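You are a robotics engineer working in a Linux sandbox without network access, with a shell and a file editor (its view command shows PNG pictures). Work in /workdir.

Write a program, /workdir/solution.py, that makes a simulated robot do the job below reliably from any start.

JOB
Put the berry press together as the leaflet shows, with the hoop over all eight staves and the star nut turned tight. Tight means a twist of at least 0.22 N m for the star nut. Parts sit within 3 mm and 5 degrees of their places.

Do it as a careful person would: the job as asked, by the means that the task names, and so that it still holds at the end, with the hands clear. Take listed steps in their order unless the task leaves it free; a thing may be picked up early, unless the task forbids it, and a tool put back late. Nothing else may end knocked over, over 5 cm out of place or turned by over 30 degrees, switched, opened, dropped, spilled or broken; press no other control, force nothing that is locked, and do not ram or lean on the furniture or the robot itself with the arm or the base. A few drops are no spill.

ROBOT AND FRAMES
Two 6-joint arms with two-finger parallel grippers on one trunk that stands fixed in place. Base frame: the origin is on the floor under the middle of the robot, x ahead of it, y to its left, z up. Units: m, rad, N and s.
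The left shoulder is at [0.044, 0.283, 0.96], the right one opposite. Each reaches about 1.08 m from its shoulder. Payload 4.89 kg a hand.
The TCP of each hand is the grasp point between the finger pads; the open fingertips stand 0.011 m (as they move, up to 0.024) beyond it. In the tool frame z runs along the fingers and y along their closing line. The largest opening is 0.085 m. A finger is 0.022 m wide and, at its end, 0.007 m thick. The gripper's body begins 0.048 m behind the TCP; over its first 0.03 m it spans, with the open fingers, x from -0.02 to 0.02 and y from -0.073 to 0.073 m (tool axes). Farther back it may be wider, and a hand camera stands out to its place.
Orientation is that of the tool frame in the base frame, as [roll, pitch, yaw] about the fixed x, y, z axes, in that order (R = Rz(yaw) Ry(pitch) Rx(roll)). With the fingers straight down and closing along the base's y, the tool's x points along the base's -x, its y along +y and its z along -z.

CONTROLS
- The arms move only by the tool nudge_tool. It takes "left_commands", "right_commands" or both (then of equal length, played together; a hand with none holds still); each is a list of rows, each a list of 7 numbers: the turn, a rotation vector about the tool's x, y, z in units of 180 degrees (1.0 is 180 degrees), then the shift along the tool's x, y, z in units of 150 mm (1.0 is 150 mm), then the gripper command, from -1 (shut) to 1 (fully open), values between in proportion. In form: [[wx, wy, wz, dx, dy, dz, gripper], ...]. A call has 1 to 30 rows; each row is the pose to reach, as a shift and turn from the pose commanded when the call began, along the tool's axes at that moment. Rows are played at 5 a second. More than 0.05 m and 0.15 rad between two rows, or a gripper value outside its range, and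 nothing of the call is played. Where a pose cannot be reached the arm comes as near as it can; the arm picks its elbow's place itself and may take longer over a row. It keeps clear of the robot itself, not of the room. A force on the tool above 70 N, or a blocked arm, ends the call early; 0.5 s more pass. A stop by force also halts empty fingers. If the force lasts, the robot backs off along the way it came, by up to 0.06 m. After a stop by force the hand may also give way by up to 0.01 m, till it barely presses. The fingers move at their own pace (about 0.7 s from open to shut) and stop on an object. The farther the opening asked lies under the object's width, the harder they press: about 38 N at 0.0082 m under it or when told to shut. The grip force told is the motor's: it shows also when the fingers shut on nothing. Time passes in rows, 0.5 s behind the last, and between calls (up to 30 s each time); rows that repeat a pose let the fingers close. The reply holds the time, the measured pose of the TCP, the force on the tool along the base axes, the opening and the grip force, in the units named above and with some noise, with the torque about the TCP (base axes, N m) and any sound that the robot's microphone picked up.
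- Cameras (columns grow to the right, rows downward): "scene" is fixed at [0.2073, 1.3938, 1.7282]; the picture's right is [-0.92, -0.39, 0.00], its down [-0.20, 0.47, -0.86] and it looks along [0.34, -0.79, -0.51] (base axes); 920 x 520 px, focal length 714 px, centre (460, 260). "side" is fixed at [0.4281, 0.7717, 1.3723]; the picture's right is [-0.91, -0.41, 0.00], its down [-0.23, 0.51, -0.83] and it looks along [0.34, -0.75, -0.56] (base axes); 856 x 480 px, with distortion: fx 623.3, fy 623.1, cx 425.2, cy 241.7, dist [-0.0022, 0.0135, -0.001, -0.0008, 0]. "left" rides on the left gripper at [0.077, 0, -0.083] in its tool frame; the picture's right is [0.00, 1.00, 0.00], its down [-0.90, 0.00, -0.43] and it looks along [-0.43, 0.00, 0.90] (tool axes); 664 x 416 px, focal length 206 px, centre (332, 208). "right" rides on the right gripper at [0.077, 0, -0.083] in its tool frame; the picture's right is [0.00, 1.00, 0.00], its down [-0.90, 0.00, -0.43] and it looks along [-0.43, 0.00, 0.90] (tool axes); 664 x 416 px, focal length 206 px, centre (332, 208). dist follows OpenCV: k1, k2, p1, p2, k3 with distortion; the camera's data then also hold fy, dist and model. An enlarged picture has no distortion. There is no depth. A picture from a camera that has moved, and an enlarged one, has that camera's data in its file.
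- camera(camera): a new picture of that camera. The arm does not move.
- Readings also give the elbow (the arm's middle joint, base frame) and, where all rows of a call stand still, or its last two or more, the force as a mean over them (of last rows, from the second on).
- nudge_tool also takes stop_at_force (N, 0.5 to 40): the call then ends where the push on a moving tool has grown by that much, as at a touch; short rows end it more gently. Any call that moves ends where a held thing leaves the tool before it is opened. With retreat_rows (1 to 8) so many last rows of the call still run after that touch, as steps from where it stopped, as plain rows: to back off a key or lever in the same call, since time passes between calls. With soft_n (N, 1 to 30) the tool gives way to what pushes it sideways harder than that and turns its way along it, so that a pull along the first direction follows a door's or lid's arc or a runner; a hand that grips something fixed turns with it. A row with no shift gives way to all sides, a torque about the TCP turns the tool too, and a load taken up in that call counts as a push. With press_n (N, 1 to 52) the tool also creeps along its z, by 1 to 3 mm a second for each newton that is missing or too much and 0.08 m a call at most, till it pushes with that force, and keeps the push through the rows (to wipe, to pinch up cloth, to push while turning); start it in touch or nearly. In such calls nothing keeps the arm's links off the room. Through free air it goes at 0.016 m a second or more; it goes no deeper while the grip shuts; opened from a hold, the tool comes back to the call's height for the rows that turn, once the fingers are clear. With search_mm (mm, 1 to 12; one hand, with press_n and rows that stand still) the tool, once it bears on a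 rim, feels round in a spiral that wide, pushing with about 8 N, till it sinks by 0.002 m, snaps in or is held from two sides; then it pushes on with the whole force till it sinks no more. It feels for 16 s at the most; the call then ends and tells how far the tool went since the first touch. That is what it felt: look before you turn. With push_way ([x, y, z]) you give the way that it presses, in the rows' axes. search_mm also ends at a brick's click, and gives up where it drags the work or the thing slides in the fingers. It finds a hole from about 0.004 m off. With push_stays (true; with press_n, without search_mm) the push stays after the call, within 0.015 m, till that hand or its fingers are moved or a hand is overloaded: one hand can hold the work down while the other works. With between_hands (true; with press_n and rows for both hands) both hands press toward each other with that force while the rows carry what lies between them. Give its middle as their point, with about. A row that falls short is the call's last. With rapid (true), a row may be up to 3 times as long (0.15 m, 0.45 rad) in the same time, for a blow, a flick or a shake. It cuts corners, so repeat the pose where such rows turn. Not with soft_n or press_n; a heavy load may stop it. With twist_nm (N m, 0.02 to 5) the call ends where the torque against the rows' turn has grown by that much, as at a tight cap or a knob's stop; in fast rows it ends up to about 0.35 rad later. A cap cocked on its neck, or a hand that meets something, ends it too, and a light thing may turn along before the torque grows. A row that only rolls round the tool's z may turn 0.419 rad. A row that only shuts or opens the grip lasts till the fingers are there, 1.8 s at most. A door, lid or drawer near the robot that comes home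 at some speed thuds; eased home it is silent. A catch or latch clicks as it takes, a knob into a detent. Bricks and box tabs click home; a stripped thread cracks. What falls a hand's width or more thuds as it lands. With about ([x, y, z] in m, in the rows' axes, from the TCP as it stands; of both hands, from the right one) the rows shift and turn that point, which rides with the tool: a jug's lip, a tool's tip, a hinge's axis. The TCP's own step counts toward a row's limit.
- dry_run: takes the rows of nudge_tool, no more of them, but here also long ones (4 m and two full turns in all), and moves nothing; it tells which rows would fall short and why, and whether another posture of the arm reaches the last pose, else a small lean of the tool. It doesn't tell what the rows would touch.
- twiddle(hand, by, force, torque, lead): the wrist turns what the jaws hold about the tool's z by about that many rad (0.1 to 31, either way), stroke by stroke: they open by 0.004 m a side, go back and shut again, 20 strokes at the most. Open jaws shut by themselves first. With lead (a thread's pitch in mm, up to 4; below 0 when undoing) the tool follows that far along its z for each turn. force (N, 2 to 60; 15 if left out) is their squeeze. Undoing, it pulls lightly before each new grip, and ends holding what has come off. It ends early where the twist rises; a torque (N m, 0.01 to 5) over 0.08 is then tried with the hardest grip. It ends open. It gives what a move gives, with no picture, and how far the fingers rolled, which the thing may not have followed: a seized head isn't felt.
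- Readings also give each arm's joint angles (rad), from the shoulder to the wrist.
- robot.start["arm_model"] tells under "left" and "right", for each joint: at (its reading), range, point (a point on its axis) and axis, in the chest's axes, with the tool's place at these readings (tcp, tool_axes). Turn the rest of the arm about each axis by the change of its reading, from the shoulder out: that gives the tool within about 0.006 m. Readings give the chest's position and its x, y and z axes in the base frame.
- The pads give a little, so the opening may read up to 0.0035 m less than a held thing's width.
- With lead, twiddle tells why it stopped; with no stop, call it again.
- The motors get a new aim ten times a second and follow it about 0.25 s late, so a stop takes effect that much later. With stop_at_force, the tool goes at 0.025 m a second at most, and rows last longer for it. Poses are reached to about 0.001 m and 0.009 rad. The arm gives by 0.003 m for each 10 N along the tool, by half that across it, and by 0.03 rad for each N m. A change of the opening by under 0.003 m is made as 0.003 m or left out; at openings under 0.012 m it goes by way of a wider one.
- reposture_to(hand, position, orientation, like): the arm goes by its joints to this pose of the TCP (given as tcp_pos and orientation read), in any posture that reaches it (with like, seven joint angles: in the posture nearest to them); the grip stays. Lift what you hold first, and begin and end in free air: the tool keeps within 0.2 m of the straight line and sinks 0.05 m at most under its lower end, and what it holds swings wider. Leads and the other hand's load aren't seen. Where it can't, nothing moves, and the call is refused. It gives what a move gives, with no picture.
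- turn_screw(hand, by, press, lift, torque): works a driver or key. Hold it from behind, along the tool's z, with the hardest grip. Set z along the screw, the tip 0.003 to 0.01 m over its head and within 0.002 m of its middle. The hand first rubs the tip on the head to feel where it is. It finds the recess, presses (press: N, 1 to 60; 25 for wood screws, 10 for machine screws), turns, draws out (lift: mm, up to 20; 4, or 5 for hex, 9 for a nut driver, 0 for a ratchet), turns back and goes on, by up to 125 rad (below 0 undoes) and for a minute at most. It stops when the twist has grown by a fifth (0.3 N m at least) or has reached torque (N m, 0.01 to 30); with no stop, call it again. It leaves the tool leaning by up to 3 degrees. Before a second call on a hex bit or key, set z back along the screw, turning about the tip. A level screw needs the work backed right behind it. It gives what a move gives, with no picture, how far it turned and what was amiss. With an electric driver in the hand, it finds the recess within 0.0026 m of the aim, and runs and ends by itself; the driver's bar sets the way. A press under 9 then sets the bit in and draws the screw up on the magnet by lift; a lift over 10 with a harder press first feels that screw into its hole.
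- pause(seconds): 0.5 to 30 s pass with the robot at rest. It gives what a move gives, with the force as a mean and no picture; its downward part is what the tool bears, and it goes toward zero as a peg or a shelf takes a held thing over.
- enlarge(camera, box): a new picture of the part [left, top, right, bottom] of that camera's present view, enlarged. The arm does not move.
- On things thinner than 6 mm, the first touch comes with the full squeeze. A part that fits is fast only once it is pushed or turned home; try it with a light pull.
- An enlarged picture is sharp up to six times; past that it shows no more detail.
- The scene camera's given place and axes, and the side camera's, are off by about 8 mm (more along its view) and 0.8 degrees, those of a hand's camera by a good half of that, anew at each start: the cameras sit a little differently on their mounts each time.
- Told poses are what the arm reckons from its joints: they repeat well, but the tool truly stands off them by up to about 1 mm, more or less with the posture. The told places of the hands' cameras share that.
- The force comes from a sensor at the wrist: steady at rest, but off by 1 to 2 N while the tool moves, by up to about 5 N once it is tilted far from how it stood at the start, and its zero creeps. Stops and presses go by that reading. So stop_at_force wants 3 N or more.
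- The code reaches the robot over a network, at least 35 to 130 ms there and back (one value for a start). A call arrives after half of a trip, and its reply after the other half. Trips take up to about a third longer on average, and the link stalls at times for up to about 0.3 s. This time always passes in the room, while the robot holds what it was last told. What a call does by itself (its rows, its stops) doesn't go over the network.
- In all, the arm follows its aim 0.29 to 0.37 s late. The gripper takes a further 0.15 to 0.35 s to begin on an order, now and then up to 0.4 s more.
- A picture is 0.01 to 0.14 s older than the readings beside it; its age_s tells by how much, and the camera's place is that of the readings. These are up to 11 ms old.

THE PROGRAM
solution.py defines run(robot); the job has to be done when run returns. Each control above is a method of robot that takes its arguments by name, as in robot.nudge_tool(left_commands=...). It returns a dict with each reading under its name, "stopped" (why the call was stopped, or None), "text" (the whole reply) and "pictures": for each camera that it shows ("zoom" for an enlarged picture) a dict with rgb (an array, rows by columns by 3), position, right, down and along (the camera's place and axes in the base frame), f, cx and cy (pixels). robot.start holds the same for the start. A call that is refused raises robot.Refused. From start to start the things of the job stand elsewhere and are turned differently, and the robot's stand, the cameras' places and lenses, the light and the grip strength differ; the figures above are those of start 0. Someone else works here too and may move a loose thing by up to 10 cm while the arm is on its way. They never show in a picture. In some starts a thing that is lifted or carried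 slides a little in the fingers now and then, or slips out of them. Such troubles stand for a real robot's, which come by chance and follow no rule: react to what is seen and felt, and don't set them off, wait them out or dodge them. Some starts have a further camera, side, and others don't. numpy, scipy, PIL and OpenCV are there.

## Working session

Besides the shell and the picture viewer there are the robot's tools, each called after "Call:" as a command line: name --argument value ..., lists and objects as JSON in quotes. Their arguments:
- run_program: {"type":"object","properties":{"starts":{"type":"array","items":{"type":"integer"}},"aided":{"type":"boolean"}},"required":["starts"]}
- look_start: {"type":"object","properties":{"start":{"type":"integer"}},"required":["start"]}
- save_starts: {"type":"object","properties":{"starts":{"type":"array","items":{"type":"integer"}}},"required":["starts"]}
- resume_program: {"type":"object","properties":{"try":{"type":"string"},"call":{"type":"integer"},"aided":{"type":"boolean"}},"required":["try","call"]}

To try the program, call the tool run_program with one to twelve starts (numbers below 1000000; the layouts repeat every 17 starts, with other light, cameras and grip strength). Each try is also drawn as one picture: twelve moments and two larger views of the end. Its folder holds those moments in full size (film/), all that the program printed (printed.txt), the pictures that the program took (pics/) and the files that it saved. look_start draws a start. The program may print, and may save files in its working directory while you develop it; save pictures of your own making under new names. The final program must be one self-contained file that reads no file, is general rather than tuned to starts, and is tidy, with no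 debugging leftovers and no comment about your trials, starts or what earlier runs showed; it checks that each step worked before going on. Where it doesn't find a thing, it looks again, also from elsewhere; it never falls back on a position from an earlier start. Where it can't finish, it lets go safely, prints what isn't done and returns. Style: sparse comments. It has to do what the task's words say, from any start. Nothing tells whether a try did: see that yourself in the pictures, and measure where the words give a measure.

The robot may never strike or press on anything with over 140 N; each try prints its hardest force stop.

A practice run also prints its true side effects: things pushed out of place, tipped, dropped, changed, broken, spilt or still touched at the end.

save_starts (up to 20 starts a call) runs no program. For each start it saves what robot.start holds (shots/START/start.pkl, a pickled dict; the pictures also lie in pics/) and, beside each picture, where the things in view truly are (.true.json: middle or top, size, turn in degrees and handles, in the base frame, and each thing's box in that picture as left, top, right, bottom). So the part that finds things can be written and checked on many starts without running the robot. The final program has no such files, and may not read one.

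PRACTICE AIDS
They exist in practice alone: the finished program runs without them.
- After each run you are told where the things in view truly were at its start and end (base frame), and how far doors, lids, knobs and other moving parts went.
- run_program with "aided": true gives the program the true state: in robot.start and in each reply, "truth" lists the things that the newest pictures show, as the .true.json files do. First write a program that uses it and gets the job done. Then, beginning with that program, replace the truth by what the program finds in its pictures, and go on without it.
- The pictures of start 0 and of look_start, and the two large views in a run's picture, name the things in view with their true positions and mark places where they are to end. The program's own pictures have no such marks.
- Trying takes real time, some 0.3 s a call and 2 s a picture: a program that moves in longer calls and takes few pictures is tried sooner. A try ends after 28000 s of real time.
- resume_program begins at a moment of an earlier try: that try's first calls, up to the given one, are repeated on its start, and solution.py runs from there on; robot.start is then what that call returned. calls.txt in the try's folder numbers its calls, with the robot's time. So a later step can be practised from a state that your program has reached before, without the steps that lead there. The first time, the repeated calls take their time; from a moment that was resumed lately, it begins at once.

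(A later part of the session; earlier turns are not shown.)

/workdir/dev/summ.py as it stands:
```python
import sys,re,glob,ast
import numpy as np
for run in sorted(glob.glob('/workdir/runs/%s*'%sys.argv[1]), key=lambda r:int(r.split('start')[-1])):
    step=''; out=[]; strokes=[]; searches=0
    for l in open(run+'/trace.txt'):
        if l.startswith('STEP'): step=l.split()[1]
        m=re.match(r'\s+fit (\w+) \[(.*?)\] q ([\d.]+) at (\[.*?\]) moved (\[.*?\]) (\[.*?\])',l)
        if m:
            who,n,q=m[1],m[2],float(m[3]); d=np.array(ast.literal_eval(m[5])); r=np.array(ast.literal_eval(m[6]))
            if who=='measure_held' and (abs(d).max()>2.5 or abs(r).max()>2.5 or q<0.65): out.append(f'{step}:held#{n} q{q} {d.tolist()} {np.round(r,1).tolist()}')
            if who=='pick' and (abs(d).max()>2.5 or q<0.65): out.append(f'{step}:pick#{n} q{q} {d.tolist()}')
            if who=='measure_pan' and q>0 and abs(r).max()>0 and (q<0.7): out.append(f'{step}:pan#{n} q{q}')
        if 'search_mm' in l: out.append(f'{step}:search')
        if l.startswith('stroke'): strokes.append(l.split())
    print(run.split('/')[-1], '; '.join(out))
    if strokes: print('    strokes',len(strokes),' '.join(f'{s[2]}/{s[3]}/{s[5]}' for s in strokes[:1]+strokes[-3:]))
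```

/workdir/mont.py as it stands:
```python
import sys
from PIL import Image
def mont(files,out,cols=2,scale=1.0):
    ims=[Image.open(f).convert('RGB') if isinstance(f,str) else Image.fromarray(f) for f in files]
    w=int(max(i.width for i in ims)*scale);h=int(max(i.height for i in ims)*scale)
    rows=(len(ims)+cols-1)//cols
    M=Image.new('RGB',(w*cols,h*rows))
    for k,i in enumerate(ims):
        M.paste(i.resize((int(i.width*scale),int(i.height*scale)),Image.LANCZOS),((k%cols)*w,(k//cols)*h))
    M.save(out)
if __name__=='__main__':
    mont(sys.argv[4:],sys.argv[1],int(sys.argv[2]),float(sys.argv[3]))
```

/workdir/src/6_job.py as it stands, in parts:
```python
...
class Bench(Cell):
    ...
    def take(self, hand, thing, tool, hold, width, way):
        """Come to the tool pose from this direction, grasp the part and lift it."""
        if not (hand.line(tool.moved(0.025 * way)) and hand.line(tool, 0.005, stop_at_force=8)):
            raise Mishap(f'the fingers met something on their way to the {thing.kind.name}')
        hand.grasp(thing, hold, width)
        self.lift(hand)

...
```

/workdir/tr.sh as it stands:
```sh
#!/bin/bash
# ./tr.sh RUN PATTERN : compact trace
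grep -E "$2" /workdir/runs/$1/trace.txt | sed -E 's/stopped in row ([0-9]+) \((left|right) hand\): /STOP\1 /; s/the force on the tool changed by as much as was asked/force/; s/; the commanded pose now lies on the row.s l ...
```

Call:
run_program --starts '[212,213,214,215,216,217,218,219,220,221,222,223]'

```text
start 212: the program ran to its end; ended at 917 s after 489 calls; force stops 0; side effects: none; picture: runs/030_start212/film.png
truly, at the start (base frame, m): oak stave middle [0.667, 0.24, 0.79], turned -90.0 degrees; oak stave middle [0.713, 0.24, 0.79], turned -90.0 degrees; oak stave middle [0.759, 0.24, 0.79], turned -90.0 degrees; oak stave middle [0.805, 0.24, 0.79], turned -90.0 degrees; oak stave middle [0.667, 0.17, 0.79], turned -90.0 degrees; oak stave middle [0.713, 0.17, 0.79], turned -90.0 degrees; oak stave middle [0.759, 0.17, 0.79], turned -90.0 degrees; oak stave middle [0.805, 0.17, 0.79], turned -90.0 degrees; drain plate middle [0.671, 0.452, 0.751], turned -89.0 degrees; basket hoop middle [0.84, -0.21, 0.75], turned 1.0 degrees; pressing plate middle [0.857, 0.49, 0.771], turned -152.0 degrees; oak block middle [0.705, -0.366, 0.75], turned 83.0 degrees; oak block middle [0.631, -0.237, 0.75], turned 79.0 degrees; thrust collar middle [0.719, -0.257, 0.748], turned -114.0 degrees; star nut middle [0.745, -0.483, 0.752], turned 148.0 degrees; press pan middle [0.755, 0.0, 0.839], turned -90.0 degrees
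truly, at the end (base frame, m): oak stave middle [0.806, -0.04, 0.825], turned 45.0 degrees; oak stave middle [0.822, 0.0, 0.825], turned -90.0 degrees; oak stave middle [0.766, -0.056, 0.825], turned 0.0 degrees; oak stave middle [0.805, 0.04, 0.825], turned -45.0 degrees; oak stave middle [0.766, 0.056, 0.825], turned 0.0 degrees; oak stave middle [0.726, -0.039, 0.825], turned -45.0 degrees; oak stave middle [0.71, 0.0, 0.825], turned -90.0 degrees; oak stave middle [0.726, 0.039, 0.825], turned 45.0 degrees; drain plate middle [0.766, 0.0, 0.791], turned -115.0 degrees; basket hoop middle [0.766, 0.0, 0.864], turned 22.0 degrees; pressing plate middle [0.766, 0.0, 0.833], turned -178.0 degrees; oak block middle [0.766, 0.0, 0.894], turned 113.0 degrees; oak block middle [0.766, 0.0, 0.874], turned 96.0 degrees; thrust collar middle [0.766, 0.0, 0.912], turned -94.0 degrees; star nut middle [0.766, 0.0, 0.932], turned 150.0 degrees
the drain plate slipped out of the fingers; trying again
done

start 213: the program ran to its end; ended at 837 s after 462 calls; force stops 0; side effects: none; picture: runs/030_start213/film.png
truly, at the start (base frame, m): oak stave middle [0.467, 0.19, 0.79], turned -90.0 degrees; oak stave middle [0.513, 0.19, 0.79], turned -90.0 degrees; oak stave middle [0.559, 0.19, 0.79], turned -90.0 degrees; oak stave middle [0.605, 0.19, 0.79], turned -90.0 degrees; oak stave middle [0.467, 0.12, 0.79], turned -90.0 degrees; oak stave middle [0.513, 0.12, 0.79], turned -90.0 degrees; oak stave middle [0.559, 0.12, 0.79], turned -90.0 degrees; oak stave middle [0.605, 0.12, 0.79], turned -90.0 degrees; drain plate middle [0.468, 0.389, 0.751], turned -51.0 degrees; basket hoop middle [0.51, -0.251, 0.75], turned -107.0 degrees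; pressing plate middle [0.681, 0.277, 0.771], turned -96.0 degrees; oak block middle [0.376, -0.417, 0.75], turned 34.0 degrees; oak block middle [0.372, -0.243, 0.75], turned -34.0 degrees; thrust collar middle [0.458, -0.417, 0.748], turned -73.0 degrees; star nut middle [0.641, -0.388, 0.752], turned 90.0 degrees; leaflet middle [0.858, -0.13, 0.873], turned -106.0 degrees
truly, at the end (base frame, m): oak stave middle [0.622, -0.05, 0.825], turned -90.0 degrees; oak stave middle [0.606, -0.09, 0.825], turned 45.0 degrees; oak stave middle [0.566, -0.106, 0.825], turned 0.0 degrees; oak stave middle [0.605, -0.011, 0.825], turned -45.0 degrees; oak stave middle [0.566, 0.006, 0.825], turned 0.0 degrees; oak stave middle [0.526, -0.089, 0.825], turned -45.0 degrees; oak stave middle [0.526, -0.01, 0.825], turned 45.0 degrees; oak stave middle [0.51, -0.05, 0.825], turned -90.0 degrees; drain plate middle [0.566, -0.051, 0.791], turned -144.0 degrees; basket hoop middle [0.565, -0.051, 0.864], turned -87.0 degrees; pressing plate middle [0.566, -0.05, 0.833], turned -126.0 degrees; oak block middle [0.565, -0.05, 0.894], turned -176.0 degrees; oak block middle [0.566, -0.049, 0.874], turned 56.0 degrees; thrust collar middle [0.566, -0.05, 0.912], turned 27.0 degrees; star nut middle [0.566, -0.05, 0.932], turned 87.0 degrees
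done

start 214: the program ran to its end; ended at 930 s after 528 calls; force stops 0; side effects: none; picture: runs/030_start214/film.png
truly, at the start (base frame, m): oak stave middle [0.767, 0.29, 0.79], turned -90.0 degrees; oak stave middle [0.813, 0.29, 0.79], turned -90.0 degrees; oak stave middle [0.859, 0.29, 0.79], turned -90.0 degrees; oak stave middle [0.905, 0.29, 0.79], turned -90.0 degrees; oak stave middle [0.767, 0.22, 0.79], turned -90.0 degrees; oak stave middle [0.813, 0.22, 0.79], turned -90.0 degrees; oak stave middle [0.859, 0.22, 0.79], turned -90.0 degrees; oak stave middle [0.905, 0.22, 0.79], turned -90.0 degrees; drain plate middle [0.81, 0.42, 0.751], turned -99.0 degrees; basket hoop middle [0.907, -0.185, 0.75], turned -99.0 degrees; pressing plate middle [0.976, 0.456, 0.771], turned -65.0 degrees; oak block middle [0.7, 0.082, 0.75], turned 0.0 degrees; oak block middle [0.681, -0.177, 0.75], turned 108.0 degrees; thrust collar middle [0.773, -0.101, 0.748], turned 102.0 degrees; star nut middle [0.77, -0.266, 0.752], turned 22.0 degrees
truly, at the end (base frame, m): oak stave middle [0.922, 0.05, 0.825], turned -90.0 degrees; oak stave middle [0.906, 0.01, 0.825], turned 45.0 degrees; oak stave middle [0.866, -0.006, 0.825], turned 0.0 degrees; oak stave middle [0.905, 0.089, 0.825], turned -45.0 degrees; oak stave middle [0.866, 0.106, 0.825], turned 0.0 degrees; oak stave middle [0.826, 0.011, 0.825], turned -45.0 degrees; oak stave middle [0.826, 0.09, 0.825], turned 45.0 degrees; oak stave middle [0.81, 0.05, 0.825], turned -90.0 degrees; drain plate middle [0.867, 0.05, 0.791], turned -132.0 degrees; basket hoop middle [0.865, 0.049, 0.864], turned -90.0 degrees; pressing plate middle [0.866, 0.05, 0.833], turned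 -87.0 degrees; oak block middle [0.866, 0.05, 0.894], turned 0.0 degrees; oak block middle [0.866, 0.049, 0.874], turned 117.0 degrees; thrust collar middle [0.866, 0.05, 0.912], turned 112.0 degrees; star nut middle [0.866, 0.05, 0.932], turned -22.0 degrees
the pressing plate was no longer where it had been seen; trying again
done

start 215: the program ran to its end; ended at 882 s after 462 calls; force stops 0; side effects: none; picture: runs/030_start215/film.png
truly, at the start (base frame, m): oak stave middle [0.667, 0.19, 0.79], turned -90.0 degrees; oak stave middle [0.713, 0.19, 0.79], turned -90.0 degrees; oak stave middle [0.759, 0.19, 0.79], turned -90.0 degrees; oak stave middle [0.805, 0.19, 0.79], turned -90.0 degrees; oak stave middle [0.667, 0.12, 0.79], turned -90.0 degrees; oak stave middle [0.713, 0.12, 0.79], turned -90.0 degrees; oak stave middle [0.759, 0.12, 0.79], turned -90.0 degrees; oak stave middle [0.805, 0.12, 0.79], turned -90.0 degrees; drain plate middle [0.681, 0.302, 0.751], turned -84.0 degrees; basket hoop middle [0.759, -0.25, 0.75], turned 99.0 degrees; pressing plate middle [0.96, 0.217, 0.771], turned 173.0 degrees; oak block middle [0.809, -0.418, 0.75], turned 2.0 degrees; oak block middle [0.618, -0.237, 0.75], turned 24.0 degrees; thrust collar middle [0.628, -0.499, 0.748], turned 131.0 degrees; star nut middle [0.613, -0.421, 0.752], turned 80.0 degrees; press pan middle [0.755, -0.05, 0.839], turned -90.0 degrees
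truly, at the end (base frame, m): oak stave middle [0.806, -0.09, 0.825], turned 45.0 degrees; oak stave middle [0.822, -0.05, 0.825], turned -90.0 degrees; oak stave middle [0.766, -0.106, 0.825], turned 0.0 degrees; oak stave middle [0.806, -0.01, 0.825], turned -45.0 degrees; oak stave middle [0.766, 0.006, 0.825], turned 0.0 degrees; oak stave middle [0.726, -0.09, 0.825], turned -45.0 degrees; oak stave middle [0.727, -0.01, 0.825], turned 45.0 degrees; oak stave middle [0.71, -0.05, 0.825], turned -90.0 degrees; drain plate middle [0.767, -0.05, 0.791], turned -104.0 degrees; basket hoop middle [0.766, -0.05, 0.864], turned 121.0 degrees; pressing plate middle [0.765, -0.05, 0.833], turned 153.0 degrees; oak block middle [0.765, -0.05, 0.894], turned 33.0 degrees; oak block middle [0.766, -0.051, 0.874], turned 34.0 degrees; thrust collar middle [0.767, -0.05, 0.912], turned -158.0 degrees; star nut middle [0.766, -0.05, 0.932], turned 98.0 degrees
done

start 216: the program ran to its end; ended at 886 s after 466 calls; force stops 0; side effects: none; picture: runs/030_start216/film.png
truly, at the start (base frame, m): oak stave middle [0.717, 0.29, 0.79], turned -90.0 degrees; oak stave middle [0.763, 0.29, 0.79], turned -90.0 degrees; oak stave middle [0.809, 0.29, 0.79], turned -90.0 degrees; oak stave middle [0.855, 0.29, 0.79], turned -90.0 degrees; oak stave middle [0.717, 0.22, 0.79], turned -90.0 degrees; oak stave middle [0.763, 0.22, 0.79], turned -90.0 degrees; oak stave middle [0.809, 0.22, 0.79], turned -90.0 degrees; oak stave middle [0.855, 0.22, 0.79], turned -90.0 degrees; drain plate middle [0.682, 0.512, 0.751], turned -118.0 degrees; basket hoop middle [0.927, -0.145, 0.75], turned -11.0 degrees; pressing plate middle [0.821, 0.424,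 0.771], turned 84.0 degrees; oak block middle [0.688, -0.164, 0.75], turned 88.0 degrees; oak block middle [0.645, -0.398, 0.75], turned -135.0 degrees; thrust collar middle [0.624, 0.013, 0.748], turned -19.0 degrees; star nut middle [0.854, -0.35, 0.752], turned 83.0 degrees; press pan middle [0.805, 0.05, 0.839], turned -90.0 degrees
truly, at the end (base frame, m): oak stave middle [0.872, 0.05, 0.825], turned -90.0 degrees; oak stave middle [0.856, 0.01, 0.825], turned 45.0 degrees; oak stave middle [0.855, 0.09, 0.825], turned -45.0 degrees; oak stave middle [0.816, -0.006, 0.825], turned 0.0 degrees; oak stave middle [0.816, 0.106, 0.825], turned 0.0 degrees; oak stave middle [0.776, 0.089, 0.825], turned 45.0 degrees; oak stave middle [0.776, 0.011, 0.825], turned -45.0 degrees; oak stave middle [0.76, 0.05, 0.825], turned -90.0 degrees; drain plate middle [0.816, 0.05, 0.791], turned -157.0 degrees; basket hoop middle [0.816, 0.05, 0.864], turned -1.0 degrees; pressing plate middle [0.816, 0.05, 0.833], turned 48.0 degrees; oak block middle [0.815, 0.05, 0.874], turned 97.0 degrees; oak block middle [0.815, 0.05, 0.894], turned -105.0 degrees; thrust collar middle [0.816, 0.049, 0.912], turned -19.0 degrees; star nut middle [0.816, 0.05, 0.932], turned 93.0 degrees
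done

start 217: the program ran to its end; ended at 852 s after 466 calls; force stops 0; side effects: none; picture: runs/030_start217/film.png
truly, at the start (base frame, m): oak stave middle [0.717, 0.29, 0.79], turned -90.0 degrees; oak stave middle [0.763, 0.29, 0.79], turned -90.0 degrees; oak stave middle [0.809, 0.29, 0.79], turned -90.0 degrees; oak stave middle [0.855, 0.29, 0.79], turned -90.0 degrees; oak stave middle [0.717, 0.22, 0.79], turned -90.0 degrees; oak stave middle [0.763, 0.22, 0.79], turned -90.0 degrees; oak stave middle [0.809, 0.22, 0.79], turned -90.0 degrees; oak stave middle [0.855, 0.22, 0.79], turned -90.0 degrees; drain plate middle [0.688, 0.417, 0.751], turned -40.0 degrees; basket hoop middle [0.898, -0.209, 0.75], turned -112.0 degrees; pressing plate middle [0.954, 0.219, 0.771], turned -10.0 degrees; oak block middle [0.655, 0.045, 0.75], turned 107.0 degrees; oak block middle [0.697, -0.169, 0.75], turned 18.0 degrees; thrust collar middle [0.706, -0.283, 0.748], turned 81.0 degrees; star nut middle [0.752, -0.401, 0.752], turned -53.0 degrees
truly, at the end (base frame, m): oak stave middle [0.855, 0.011, 0.825], turned 45.0 degrees; oak stave middle [0.855, 0.09, 0.825], turned -45.0 degrees; oak stave middle [0.872, 0.05, 0.825], turned -90.0 degrees; oak stave middle [0.816, -0.006, 0.825], turned 0.0 degrees; oak stave middle [0.816, 0.106, 0.825], turned 0.0 degrees; oak stave middle [0.777, 0.011, 0.825], turned -45.0 degrees; oak stave middle [0.76, 0.051, 0.825], turned -90.0 degrees; oak stave middle [0.777, 0.09, 0.825], turned 45.0 degrees; drain plate middle [0.815, 0.05, 0.791], turned -71.0 degrees; basket hoop middle [0.815, 0.05, 0.864], turned -91.0 degrees; pressing plate middle [0.815, 0.051, 0.833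], turned -31.0 degrees; oak block middle [0.816, 0.05, 0.874], turned 107.0 degrees; oak block middle [0.815, 0.051, 0.894], turned 28.0 degrees; thrust collar middle [0.815, 0.051, 0.912], turned 101.0 degrees; star nut middle [0.816, 0.05, 0.932], turned -81.0 degrees
done

start 218: the program ran to its end; ended at 1308 s after 640 calls; force stops 0; side effects: none; picture: runs/030_start218/film.png
truly, at the start (base frame, m): oak stave middle [0.717, 0.29, 0.79], turned -90.0 degrees; oak stave middle [0.763, 0.29, 0.79], turned -90.0 degrees; oak stave middle [0.809, 0.29, 0.79], turned -90.0 degrees; oak stave middle [0.855, 0.29, 0.79], turned -90.0 degrees; oak stave middle [0.717, 0.22, 0.79], turned -90.0 degrees; oak stave middle [0.763, 0.22, 0.79], turned -90.0 degrees; oak stave middle [0.809, 0.22, 0.79], turned -90.0 degrees; oak stave middle [0.855, 0.22, 0.79], turned -90.0 degrees; drain plate middle [0.646, 0.209, 0.751], turned 94.0 degrees; basket hoop middle [0.862, -0.143, 0.75], turned -101.0 degrees; pressing plate middle [0.752, 0.422, 0.771], turned -153.0 degrees; oak block middle [0.654, -0.158, 0.75], turned 129.0 degrees; oak block middle [0.664, -0.294, 0.75], turned -25.0 degrees; thrust collar middle [0.73, -0.171, 0.748], turned -97.0 degrees; star nut middle [0.79, -0.284, 0.752], turned 169.0 degrees
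truly, at the end (base frame, m): oak stave middle [0.856, 0.01, 0.825], turned 45.0 degrees; oak stave middle [0.872, 0.05, 0.825], turned -90.0 degrees; oak stave middle [0.816, -0.006, 0.825], turned 0.0 degrees; oak stave middle [0.856, 0.09, 0.825], turned -45.0 degrees; oak stave middle [0.816, 0.106, 0.825], turned 0.0 degrees; oak stave middle [0.776, 0.011, 0.825], turned -45.0 degrees; oak stave middle [0.777, 0.09, 0.825], turned 45.0 degrees; oak stave middle [0.76, 0.05, 0.825], turned -90.0 degrees; drain plate middle [0.816, 0.05, 0.791], turned 91.0 degrees; basket hoop middle [0.816, 0.05, 0.864], turned -92.0 degrees; pressing plate middle [0.816, 0.05, 0.833], turned -177.0 degrees; oak block middle [0.816, 0.049, 0.874], turned 140.0 degrees; oak block middle [0.816, 0.05, 0.894], turned -6.0 degrees; thrust collar middle [0.816, 0.05, 0.912], turned -81.0 degrees; star nut middle [0.816, 0.05, 0.932], turned 158.0 degrees
the oak stave does not sit in its place; trying again
the pressing plate was no longer where it had been seen; trying again
the thrust collar slipped out of the fingers; trying again
the thrust collar slipped out of the fingers; trying again
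the thrust collar slipped out of the fingers; trying again
done

start 219: the program ran to its end; ended at 873 s after 489 calls; force stops 0; side effects: none; picture: runs/030_start219/film.png
truly, at the start (base frame, m): oak stave middle [0.717, 0.34, 0.79], turned -90.0 degrees; oak stave middle [0.763, 0.34, 0.79], turned -90.0 degrees; oak stave middle [0.809, 0.34, 0.79], turned -90.0 degrees; oak stave middle [0.855, 0.34, 0.79], turned -90.0 degrees; oak stave middle [0.717, 0.27, 0.79], turned -90.0 degrees; oak stave middle [0.763, 0.27, 0.79], turned -90.0 degrees; oak stave middle [0.809, 0.27, 0.79], turned -90.0 degrees; oak stave middle [0.855, 0.27, 0.79], turned -90.0 degrees; drain plate middle [0.692, 0.494, 0.751], turned 92.0 degrees; basket hoop middle [0.782, -0.109, 0.75], turned -136.0 degrees; pressing plate middle [0.949, 0.425, 0.771], turned -13.0 degrees; oak block middle [0.639, -0.334, 0.75], turned 55.0 degrees; oak block middle [0.628, -0.212, 0.75], turned -77.0 degrees; thrust collar middle [0.633, -0.065, 0.748], turned -37.0 degrees; star nut middle [0.752, -0.309, 0.752], turned -49.0 degrees; press pan middle [0.805, 0.1, 0.839], turned -90.0 degrees
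truly, at the end (base frame, m): oak stave middle [0.856, 0.061, 0.825], turned 45.0 degrees; oak stave middle [0.855, 0.14, 0.825], turned -45.0 degrees; oak stave middle [0.816, 0.044, 0.825], turned 0.0 degrees; oak stave middle [0.872, 0.101, 0.825], turned -90.0 degrees; oak stave middle [0.816, 0.156, 0.825], turned 0.0 degrees; oak stave middle [0.776, 0.061, 0.825], turned -45.0 degrees; oak stave middle [0.76, 0.1, 0.825], turned -90.0 degrees; oak stave middle [0.776, 0.14, 0.825], turned 45.0 degrees; drain plate middle [0.816, 0.101, 0.791], turned 59.0 degrees; basket hoop middle [0.816, 0.101, 0.864], turned -125.0 degrees; pressing plate middle [0.816, 0.101, 0.833], turned -33.0 degrees; oak block middle [0.816, 0.1, 0.894], turned 84.0 degrees; oak block middle [0.816, 0.101, 0.874], turned -57.0 degrees; thrust collar middle [0.816, 0.101, 0.912], turned -27.0 degrees; star nut middle [0.816, 0.1, 0.932], turned -20.0 degrees
the drain plate was no longer where it had been seen; trying again
done

start 220: the program ran to its end; ended at 1020 s after 538 calls; force stops 0; side effects: none; picture: runs/030_start220/film.png
truly, at the start (base frame, m): oak stave middle [0.667, 0.24, 0.79], turned -90.0 degrees; oak stave middle [0.713, 0.24, 0.79], turned -90.0 degrees; oak stave middle [0.759, 0.24, 0.79], turned -90.0 degrees; oak stave middle [0.805, 0.24, 0.79], turned -90.0 degrees; oak stave middle [0.667, 0.17, 0.79], turned -90.0 degrees; oak stave middle [0.713, 0.17, 0.79], turned -90.0 degrees; oak stave middle [0.759, 0.17, 0.79], turned -90.0 degrees; oak stave middle [0.805, 0.17, 0.79], turned -90.0 degrees; drain plate middle [0.591, 0.249, 0.751], turned 8.0 degrees; basket hoop middle [0.827, -0.188, 0.75], turned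 -167.0 degrees; pressing plate middle [0.877, 0.479, 0.771], turned 75.0 degrees; oak block middle [0.674, -0.25, 0.75], turned 125.0 degrees; oak block middle [0.651, -0.165, 0.75], turned 152.0 degrees; thrust collar middle [0.641, -0.379, 0.748], turned -152.0 degrees; star nut middle [0.971, -0.316, 0.752], turned 23.0 degrees; press pan middle [0.755, 0.0, 0.839], turned -90.0 degrees
truly, at the end (base frame, m): oak stave middle [0.822, 0.0, 0.825], turned -90.0 degrees; oak stave middle [0.806, -0.04, 0.825], turned 45.0 degrees; oak stave middle [0.766, -0.056, 0.825], turned 0.0 degrees; oak stave middle [0.805, 0.04, 0.825], turned -45.0 degrees; oak stave middle [0.766, 0.056, 0.825], turned 0.0 degrees; oak stave middle [0.726, -0.039, 0.825], turned -45.0 degrees; oak stave middle [0.727, 0.04, 0.825], turned 45.0 degrees; oak stave middle [0.71, 0.0, 0.825], turned -90.0 degrees; drain plate middle [0.766, 0.0, 0.791], turned -11.0 degrees; basket hoop middle [0.766, 0.0, 0.864], turned -146.0 degrees; pressing plate middle [0.766, 0.001, 0.833], turned 47.0 degrees; oak block middle [0.766, 0.001, 0.894], turned 144.0 degrees; oak block middle [0.766, 0.0, 0.874], turned -168.0 degrees; thrust collar middle [0.765, 0.0, 0.912], turned -100.0 degrees; star nut middle [0.766, 0.0, 0.932], turned -89.0 degrees
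the thrust collar slipped out of the fingers; trying again
the star nut slipped out of the fingers; trying again
done

start 221: the program ran to its end; ended at 902 s after 466 calls; force stops 0; side effects: none; picture: runs/030_start221/film.png
truly, at the start (base frame, m): oak stave middle [0.667, 0.29, 0.79], turned -90.0 degrees; oak stave middle [0.713, 0.29, 0.79], turned -90.0 degrees; oak stave middle [0.759, 0.29, 0.79], turned -90.0 degrees; oak stave middle [0.805, 0.29, 0.79], turned -90.0 degrees; oak stave middle [0.667, 0.22, 0.79], turned -90.0 degrees; oak stave middle [0.713, 0.22, 0.79], turned -90.0 degrees; oak stave middle [0.759, 0.22, 0.79], turned -90.0 degrees; oak stave middle [0.805, 0.22, 0.79], turned -90.0 degrees; drain plate middle [0.584, 0.129, 0.751], turned 10.0 degrees; basket hoop middle [0.857, -0.194, 0.75], turned -98.0 degrees; pressing plate middle [0.903, 0.385, 0.771], turned -136.0 degrees; oak block middle [0.669, -0.128, 0.75], turned 21.0 degrees; oak block middle [0.665, -0.426, 0.75], turned 178.0 degrees; thrust collar middle [0.764, -0.408, 0.748], turned 79.0 degrees; star nut middle [0.652, -0.251, 0.752], turned -138.0 degrees; press pan middle [0.755, 0.05, 0.839], turned -90.0 degrees
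truly, at the end (base frame, m): oak stave middle [0.806, 0.01, 0.825], turned 45.0 degrees; oak stave middle [0.766, -0.006, 0.825], turned 0.0 degrees; oak stave middle [0.822, 0.05, 0.825], turned -90.0 degrees; oak stave middle [0.805, 0.09, 0.825], turned -45.0 degrees; oak stave middle [0.726, 0.01, 0.825], turned -45.0 degrees; oak stave middle [0.766, 0.106, 0.825], turned 0.0 degrees; oak stave middle [0.726, 0.089, 0.825], turned 45.0 degrees; oak stave middle [0.71, 0.05, 0.825], turned -90.0 degrees; drain plate middle [0.766, 0.05, 0.791], turned 4.0 degrees; basket hoop middle [0.765, 0.049, 0.864], turned -78.0 degrees; pressing plate middle [0.766, 0.05, 0.833], turned -177.0 degrees; oak block middle [0.766, 0.05, 0.874], turned 33.0 degrees; oak block middle [0.766, 0.049, 0.894], turned -152.0 degrees; thrust collar middle [0.767, 0.05, 0.912], turned 109.0 degrees; star nut middle [0.766, 0.05, 0.932], turned -147.0 degrees
done

start 222: the program ran to its end; ended at 1208 s after 593 calls; force stops 0; side effects: none; picture: runs/030_start222/film.png
truly, at the start (base frame, m): oak stave middle [0.617, 0.29, 0.79], turned -90.0 degrees; oak stave middle [0.663, 0.29, 0.79], turned -90.0 degrees; oak stave middle [0.709, 0.29, 0.79], turned -90.0 degrees; oak stave middle [0.755, 0.29, 0.79], turned -90.0 degrees; oak stave middle [0.617, 0.22, 0.79], turned -90.0 degrees; oak stave middle [0.663, 0.22, 0.79], turned -90.0 degrees; oak stave middle [0.709, 0.22, 0.79], turned -90.0 degrees; oak stave middle [0.755, 0.22, 0.79], turned -90.0 degrees; drain plate middle [0.668, 0.477, 0.751], turned -107.0 degrees; basket hoop middle [0.731, -0.212, 0.75], turned -17.0 degrees; pressing plate middle [0.928, 0.319, 0.771], turned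 -71.0 degrees; oak block middle [0.558, -0.292, 0.75], turned 95.0 degrees; oak block middle [0.541, -0.102, 0.75], turned 96.0 degrees; thrust collar middle [0.619, -0.37, 0.748], turned -83.0 degrees; star nut middle [0.69, -0.4, 0.752], turned -104.0 degrees; press pan middle [0.705, 0.05, 0.839], turned -90.0 degrees
truly, at the end (base frame, m): oak stave middle [0.716, -0.006, 0.825], turned 0.0 degrees; oak stave middle [0.755, 0.09, 0.825], turned -45.0 degrees; oak stave middle [0.772, 0.05, 0.825], turned -90.0 degrees; oak stave middle [0.756, 0.01, 0.825], turned 45.0 degrees; oak stave middle [0.716, 0.106, 0.825], turned 0.0 degrees; oak stave middle [0.677, 0.09, 0.825], turned 45.0 degrees; oak stave middle [0.66, 0.05, 0.825], turned -90.0 degrees; oak stave middle [0.677, 0.011, 0.825], turned -45.0 degrees; basket hoop middle [0.715, 0.049, 0.864], turned 14.0 degrees; pressing plate middle [0.716, 0.049, 0.833], turned -87.0 degrees; oak block middle [0.715, 0.05, 0.894], turned 125.0 degrees; oak block middle [0.716, 0.05, 0.874], turned 106.0 degrees; thrust collar middle [0.716, 0.05, 0.912], turned 88.0 degrees; star nut middle [0.716, 0.05, 0.932], turned -75.0 degrees
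the oak stave slipped out of the fingers; trying again
the oak stave was no longer where it had been seen; trying again
the hoop slipped out of the fingers; trying again
the thrust collar slipped out of the fingers; trying again
done

start 223: the program ran to its end; ended at 979 s after 518 calls; force stops 0; side effects: none; picture: runs/030_start223/film.png
truly, at the start (base frame, m): oak stave middle [0.767, 0.24, 0.79], turned -90.0 degrees; oak stave middle [0.813, 0.24, 0.79], turned -90.0 degrees; oak stave middle [0.859, 0.24, 0.79], turned -90.0 degrees; oak stave middle [0.905, 0.24, 0.79], turned -90.0 degrees; oak stave middle [0.767, 0.17, 0.79], turned -90.0 degrees; oak stave middle [0.813, 0.17, 0.79], turned -90.0 degrees; oak stave middle [0.859, 0.17, 0.79], turned -90.0 degrees; oak stave middle [0.905, 0.17, 0.79], turned -90.0 degrees; drain plate middle [0.762, 0.36, 0.751], turned -178.0 degrees; basket hoop middle [0.918, -0.192, 0.75], turned -108.0 degrees; pressing plate middle [1.027, 0.342, 0.771], turned -79.0 degrees; oak block middle [0.749, -0.371, 0.75], turned 75.0 degrees; oak block middle [0.709, -0.248, 0.75], turned 42.0 degrees; thrust collar middle [0.992, -0.328, 0.748], turned 134.0 degrees; star nut middle [0.719, -0.15, 0.752], turned 132.0 degrees; press pan middle [0.855, 0.0, 0.839], turned -90.0 degrees
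truly, at the end (base frame, m): oak stave middle [0.866, -0.056, 0.825], turned 0.0 degrees; oak stave middle [0.905, 0.04, 0.825], turned -45.0 degrees; oak stave middle [0.866, 0.056, 0.825], turned 0.0 degrees; oak stave middle [0.826, -0.039, 0.825], turned -45.0 degrees; oak stave middle [0.922, 0.0, 0.825], turned 90.0 degrees; oak stave middle [0.905, -0.039, 0.825], turned -135.0 degrees; oak stave middle [0.81, 0.001, 0.825], turned -90.0 degrees; oak stave middle [0.826, 0.04, 0.825], turned 45.0 degrees; drain plate middle [0.866, 0.0, 0.791], turned 152.0 degrees; basket hoop middle [0.865, 0.0, 0.864], turned -85.0 degrees; pressing plate middle [0.866, 0.0, 0.833], turned -88.0 degrees; oak block middle [0.866, 0.001, 0.894], turned 105.0 degrees; oak block middle [0.866, 0.001, 0.874], turned 63.0 degrees; thrust collar middle [0.866, 0.001, 0.912], turned 154.0 degrees; star nut middle [0.866, 0.0, 0.932], turned 93.0 degrees
the hoop was no longer where it had been seen; trying again
done
```

```bash
cd /workdir; ./tr.sh 030_start218 "STEP (2|3|4|5|6|7|8|9|14) |FOUND|RESCUE|MISHAP|confirm" 170 | awk '!/fit confirm/ || !/q 0.[89]|q 1.0/' | head -50; echo; awk '/^STEP 14/,/^STEP 15/' runs/030_start218/trace.txt | grep -E "shut_on|lift|MISHAP|put_down" | sed -E 's/err .* F \[/F [/; s/ T \[[^]]*\]//; s/, /,/g' | cut -c1-170; python3 dev/summ.py 030 | cut -c1-300
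```

```text
 fit confirm [23] q 0.71 at [816.0,51.1,781.0] moved [0.3,-0.1,0.1] [0.03,-0.14,0.0]
STEP 2 fitting the oak stave
STEP 3 fitting the oak stave
STEP 4 fitting the oak stave
STEP 5 fitting the oak stave
STEP 6 fitting the oak stave
STEP 7 fitting the oak stave
STEP 8 fitting the oak stave
 fit confirm [53] q 0.47 at [776.7,90.1,780.0] moved [0.8,-0.0,-0.0] [0.01,0.37,-0.0]
 FOUND oak stave [734.2,93.2,796.7] tilt 88 pic 62
 RESCUE stand_up 1 True 0.012
 FOUND oak stave [696.6,-48.2,786.2] tilt 0 pic 69
STEP 9 fitting the oak stave
 FOUND pressing plate [845.2,425.7,771.0] tilt 0 pic 95
STEP 14 fitting the thrust collar
373 r MISHAP the thrust collar slipped out of the fingers at [786.2,-13.9,1000.3] STOP12 the held thing left the tool =meas
 FOUND thrust collar [766.3,-82.1,749.4] tilt 1 pic 123
399 r MISHAP the thrust collar slipped out of the fingers at [761.4,-84.5,798.0] STOP5 the held thing left the tool =meas
 FOUND thrust collar [766.5,-82.3,748.7] tilt 1 pic 133
428 r MISHAP the thrust collar slipped out of the fingers at [761.7,-84.3,969.7] STOP5 the held thing left the tool =meas
 FOUND thrust collar [792.5,-128.0,748.8] tilt 1 pic 143

371 r shut_on/jaws t 744.7 n 5 at [724.0,-171.7,768.9] F [-0.3,1.3,-0.9] w 32.8    
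372 r take/lift t 746.5 n 5 at [723.7,-171.8,799.0] F [-0.2,1.2,-2.4] w 32.8    
373 r MISHAP the thrust collar slipped out of the fingers at [786.2,-13.9,1000.3] stopped in row 12 (right hand): the held thing left the tool; the commanded pose is now 
398 r shut_on/jaws t 807.1 n 5 at [761.5,-84.5,768.6] F [-0.3,0.8,-1.0] w 33.9    
399 r MISHAP the thrust collar slipped out of the fingers at [761.4,-84.5,798.0] stopped in row 5 (right hand): the held thing left the tool; the commanded pose is now th
426 r shut_on/jaws t 871.4 n 5 at [762.0,-84.1,768.4] F [-0.7,1.6,-1.2] w 33.9    
427 r take/lift t 873.2 n 5 at [762.1,-84.0,797.9] F [-0.1,1.2,-2.4] w 33.9    
428 r MISHAP the thrust collar slipped out of the fingers at [761.7,-84.3,969.7] stopped in row 5 (right hand): the held thing left the tool; the commanded pose is now th
455 r shut_on/jaws t 938.4 n 5 at [788.4,-128.9,768.5] F [-0.3,1.2,-1.0] w 33.3    
456 r take/lift t 940.1 n 5 at [788.3,-129.1,798.9] F [0.0,1.6,-2.0] w 33.3    
030_start212 12:held#81 q0.88 [2.6, 0.4, -0.8] [0.1, -0.4, -0.0]
030_start213 
030_start214 11:pick#64 q0.05 [-0.8, -0.9, -0.0]
030_start215 
030_start216 
030_start217 
030_start218 2:held#25 q1.0 [-0.3, 1.0, -3.2] [0.1, 0.0, -0.0]; 8:held#51 q0.99 [-0.5, -0.4, -3.5] [-0.0, 0.4, 0.0]; 8:search; 8:search; 11:pick#86 q0.07 [1.2, 0.2, 0.1]
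030_start219 1:pick#20 q0.2 [0.5, 0.3, 0.1]
030_start220 
030_start221 2:held#27 q0.89 [-0.0, 0.2, -3.9] [-0.0, 0.0, -0.0]
030_start222 3:held#38 q0.96 [0.0, -1.0, -4.4] [-0.0, -0.0, 0.0]; 4:pick#50 q0.42 [-0.8, 0.0, -0.0]; 4:held#61 q0.94 [0.6, 1.3, -2.9] [0.3, -0.3, 0.0]; 8:held#77 q0.99 [0.1, 1.6, -2.9] [0.4, 0.1, 0.0]; 11:search
030_start223 3:held#29 q0.97 [-0.1, 2.0, -5.0] [0.6, 0.1, 0.0]; 4:held#33 q0.99 [-0.1, 1.9, -5.3] [0.6, 0.0, 0.0]; 10:pick#58 q0.04 [0.5, -0.7, -0.1]; 11:search; 14:held#94 q0.96 [0.7, -0.0, -3.4] [-0.0, 0.0, -0.0]
```

View /workdir/runs/030_start222/film.png

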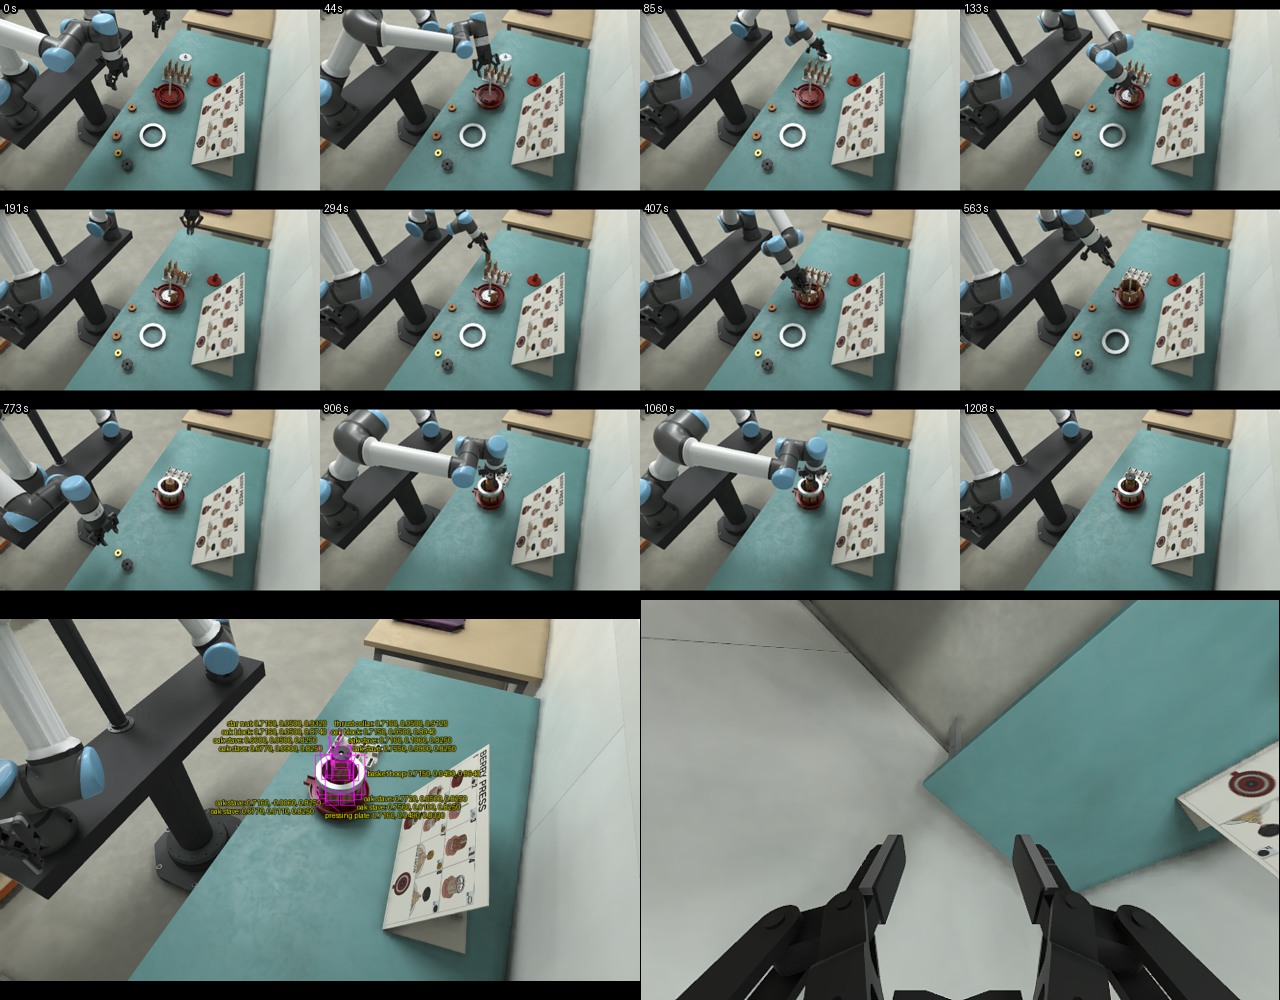

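```bash
cd /workdir; awk '/^STEP 8/,/FOUND/' runs/030_start218/trace.txt | sed -E 's/stopped in row ([0-9]+) \((left|right) hand\): /STOP\1 /; s/the force on the tool changed by as much as was asked/force/; s/; the commanded pose now lies on the row.s line, as far along as the tool got//; s/; the commanded pose is now the measured one/ =meas/; s/the (left|right) tool went since the first touch/went/; s/stop_at_force/saf/; s/, /,/g; s/ +/ /g' | cut -c1-300 | head -28; echo; awk '/^STEP 8/,/STEP 9/' runs/030_start217/trace.txt | grep -E "fit|lower" | sed -E 's/, /,/g; s/ +/ /g' | cut -c1-150
```

```text
STEP 8 fitting the oak stave
157 l set_part/pick t 288.9 n 11 at [808.2,227.7,885.4] err [-0.2,-0.3,0.9] [0.09,-0.33,0.06] F [-0.1,0.4,0.1] T [-0.08,-0.07,0.02] w 22.1 
 fit pick [48] q 0.93 at [809.2,221.2,745.3] moved [-0.8,-0.1,-0.3] [0.0,0.0,-0.06]
159 l pick/take t 290.4 n 3 at [809.6,228.2,864.6] err [0.4,0.1,0.4] [0.09,-0.28,0.2] F [0.1,0.5,0.5] T [-0.06,-0.04,0.01] w 22.1 
160 l pick/take t 292.6 n 7 at [809.5,228.0,839.4] err [0.3,-0.1,0.2] [0.09,-0.28,0.2] F [-0.2,0.6,0.4] T [-0.08,-0.08,0.04] w 22.1 {'saf': 8} 
161 l shut_on/jaws t 294.7 n 5 at [809.6,228.0,839.4] err [0.4,-0.1,0.2] [0.09,-0.28,-0.31] F [-0.1,0.5,0.4] T [-0.07,-0.06,0.03] w 8.1 
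162 l take/lift t 296.5 n 5 at [809.5,228.0,869.0] err [0.3,-0.1,-0.2] [0.09,-0.28,-0.31] F [0.2,0.7,-0.7] T [-0.15,-0.02,-0.01] w 8.1 
163 l set_part/insert t 300.1 n 13 at [778.3,150.5,906.1] err [0.3,-0.8,0.2] [0.18,-0.12,-0.08] F [-0.7,1.1,-0.1] T [-0.19,-0.08,-0.08] w 8.1 
164 l set_part/insert t 303.5 n 13 at [764.4,92.9,905.7] err [-0.2,0.1,-0.1] [-0.01,0.04,0.08] F [-0.5,0.7,0.1] T [-0.11,-0.02,-0.09] w 8.1 
 fit measure_held [49] q 0.89 at [768.4,97.2,811.0] moved [-0.2,-1.0,-0.6] [-0.3,-0.08,-0.0]
 fit measure_pan [50] q 0.96 at [815.6,51.1,740.0] moved [-0.5,-0.0,-0.6] [0.0,0.0,0.0]
 fit measure_pan [50] q 0.89 at [815.7,51.1,740.0] moved [0.1,-0.0,-0.0] [0.0,0.0,-0.02]
167 l set_part/insert t 305.4 n 4 at [771.5,86.1,896.4] err [-0.4,0.2,0.8] [0.2,-0.06,0.02] F [-1.1,0.5,0.5] T [-0.12,-0.07,-0.09] w 8.1 
168 l insert/lower t 306.9 n 11 at [771.9,85.3,896.2] err [0.0,-0.6,14.4] [0.28,-0.14,0.02] F [-0.3,0.8,1.2] T [-0.08,-0.11,-0.09] w 8.1 {'saf': 7} STOP5 force NOT OK 
 fit measure_held [51] q 0.99 at [775.9,90.6,798.1] moved [-0.5,-0.4,-3.5] [-0.03,0.42,0.0]
170 l insert/lower t 324.5 n 3 at [771.9,84.7,893.2] err [0.0,-0.6,-3.0] [0.05,-0.19,-0.75] F [-2.2,0.7,9.4] T [0.08,-0.04,-0.03] w 8.1 {'press_n': 8,'search_mm': 2} went: [0.0003,-0.0004,-0.0027]
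171 l insert/lower t 326.1 n 6 at [772.0,84.5,893.1] err [0.1,-0.2,7.1] [-0.16,0.09,0.83] F [-1.8,-0.6,1.5] T [-0.07,-0.03,-0.07] w 8.1 {'saf': 7} STOP5 force NOT OK 
 fit measure_held [52] q 0.93 at [775.1,89.2,795.4] moved [-0.5,-1.1,0.4] [-0.45,0.32,0.0]
173 l insert/lower t 343.7 n 3 at [773.3,83.5,889.4] err [1.3,-1.0,-3.7] [0.43,0.27,0.92] F [-2.0,2.8,7.8] T [0.29,-0.08,-0.15] w 8.1 {'press_n': 8,'search_mm': 3} went: [0.0008,-0.0011,-0.0036]
174 l insert/lower t 345.3 n 4 at [772.8,82.7,889.3] err [-0.5,-0.8,3.7] [0.2,-0.2,-0.92] F [-3.1,1.3,13.0] T [0.33,-0.02,-0.04] w 8.1 {'saf': 7} 
175 l insert/lower t 346.7 n 3 at [771.6,81.4,884.3] err [-1.2,-1.3,2.7] [-0.05,0.19,0.0] F [-6.6,0.0,18.6] T [0.28,0.14,-0.07] w 8.4 {'saf': 7} 
176 l insert/lower t 349.6 n 11 at [771.6,81.5,874.3] err [0.0,0.1,-0.3] [0.09,0.25,0.03] F [-8.7,0.3,18.6] T [0.33,0.24,-0.01] w 8.4 {'saf': 7} 
177 l release/jaws t 352.6 n 5 at [771.2,81.8,874.6] err [-0.4,0.4,0.0] [0.27,0.43,-0.05] F [-0.7,0.2,0.7] T [-0.08,-0.03,-0.04] w 17.9 
178 l set_part/insert t 354.0 n 3 at [772.8,83.2,895.8] err [1.2,1.8,-9.8] [-0.49,0.08,-0.52] F [-0.5,-0.1,-0.2] T [0.01,-0.07,-0.04] w 17.9 
 fit confirm [53] q 0.47 at [776.7,90.1,780.0] moved [0.8,-0.0,-0.0] [0.01,0.37,-0.0]
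180 l release/jaws t 356.3 n 5 at [772.7,83.1,895.7] err [-0.1,-0.1,-0.1] [-0.0,-0.0,-0.0] F [-0.6,0.0,-0.1] T [0.0,-0.07,-0.04] w 28.0 
181 l attempt/clear_hands t 359.7 n 5 at [772.2,83.2,955.7] err [-0.6,0.0,-0.1] [-0.0,0.0,0.0] F [-0.4,0.0,-0.5] T [-0.01,-0.07,-0.04] w 28.0 {'saf': 15} 
182 l views_of/vantage t 361.5 n 5 at [737.2,-10.3,1053.5] err [0.3,0.5,-0.4] [-0.26,0.03,0.58] F [-0.3,0.8,-0.3] T [-0.09,-0.05,-0.07] w 28.0 

STEP 8 fitting the oak stave
 fit pick [48] q 0.73 at [854.7,219.9,745.0] moved [0.4,-0.0,0.1] [0.0,0.0,0.01]
 fit measure_held [49] q 0.97 at [770.3,95.6,812.6] moved [0.0,0.1,0.4] [-0.16,0.07,0.0]
 fit measure_pan [50] q 1.00 at [816.0,49.6,740.7] moved [-0.2,-0.1,-0.1] [0.0,0.0,0.0]
 fit measure_pan [50] q 0.92 at [816.0,49.6,740.8] moved [0.0,0.0,0.1] [0.0,0.0,-0.04]
167 l insert/lower t 297.2 n 10 at [772.0,85.4,881.8] err [0.5,1.1,-0.1] [-0.05,-0.1,0.06] F [0.9,2.9,0.3] T [-0.39,0.15,-0.09] w 8.0 {'stop_at_force'
168 l insert/lower t 298.3 n 2 at [771.9,85.4,877.7] err [0.4,1.1,-0.5] [-0.05,-0.1,0.11] F [1.0,3.0,0.3] T [-0.4,0.16,-0.1] w 8.0 {'stop_at_force': 7
169 l insert/lower t 300.6 n 8 at [771.9,84.8,873.8] err [0.4,0.5,2.2] [0.03,-0.18,0.17] F [0.1,3.2,4.3] T [-0.36,0.14,-0.1] w 8.0 {'stop_at_force': 7
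 fit confirm [51] q 0.91 at [776.7,89.1,780.4] moved [0.1,-0.0,-0.4] [-0.02,-0.02,-0.0]
STEP 9 fitting the oak stave
```

```bash
cd /workdir; python3 dev/off.py 030_start218 "[50,51,52,53]" 2 1.0 >/dev/null; python3 -c "
from PIL import Image; print(Image.open('/tmp/m.png').size)"
```

```text
(1328, 832)
```

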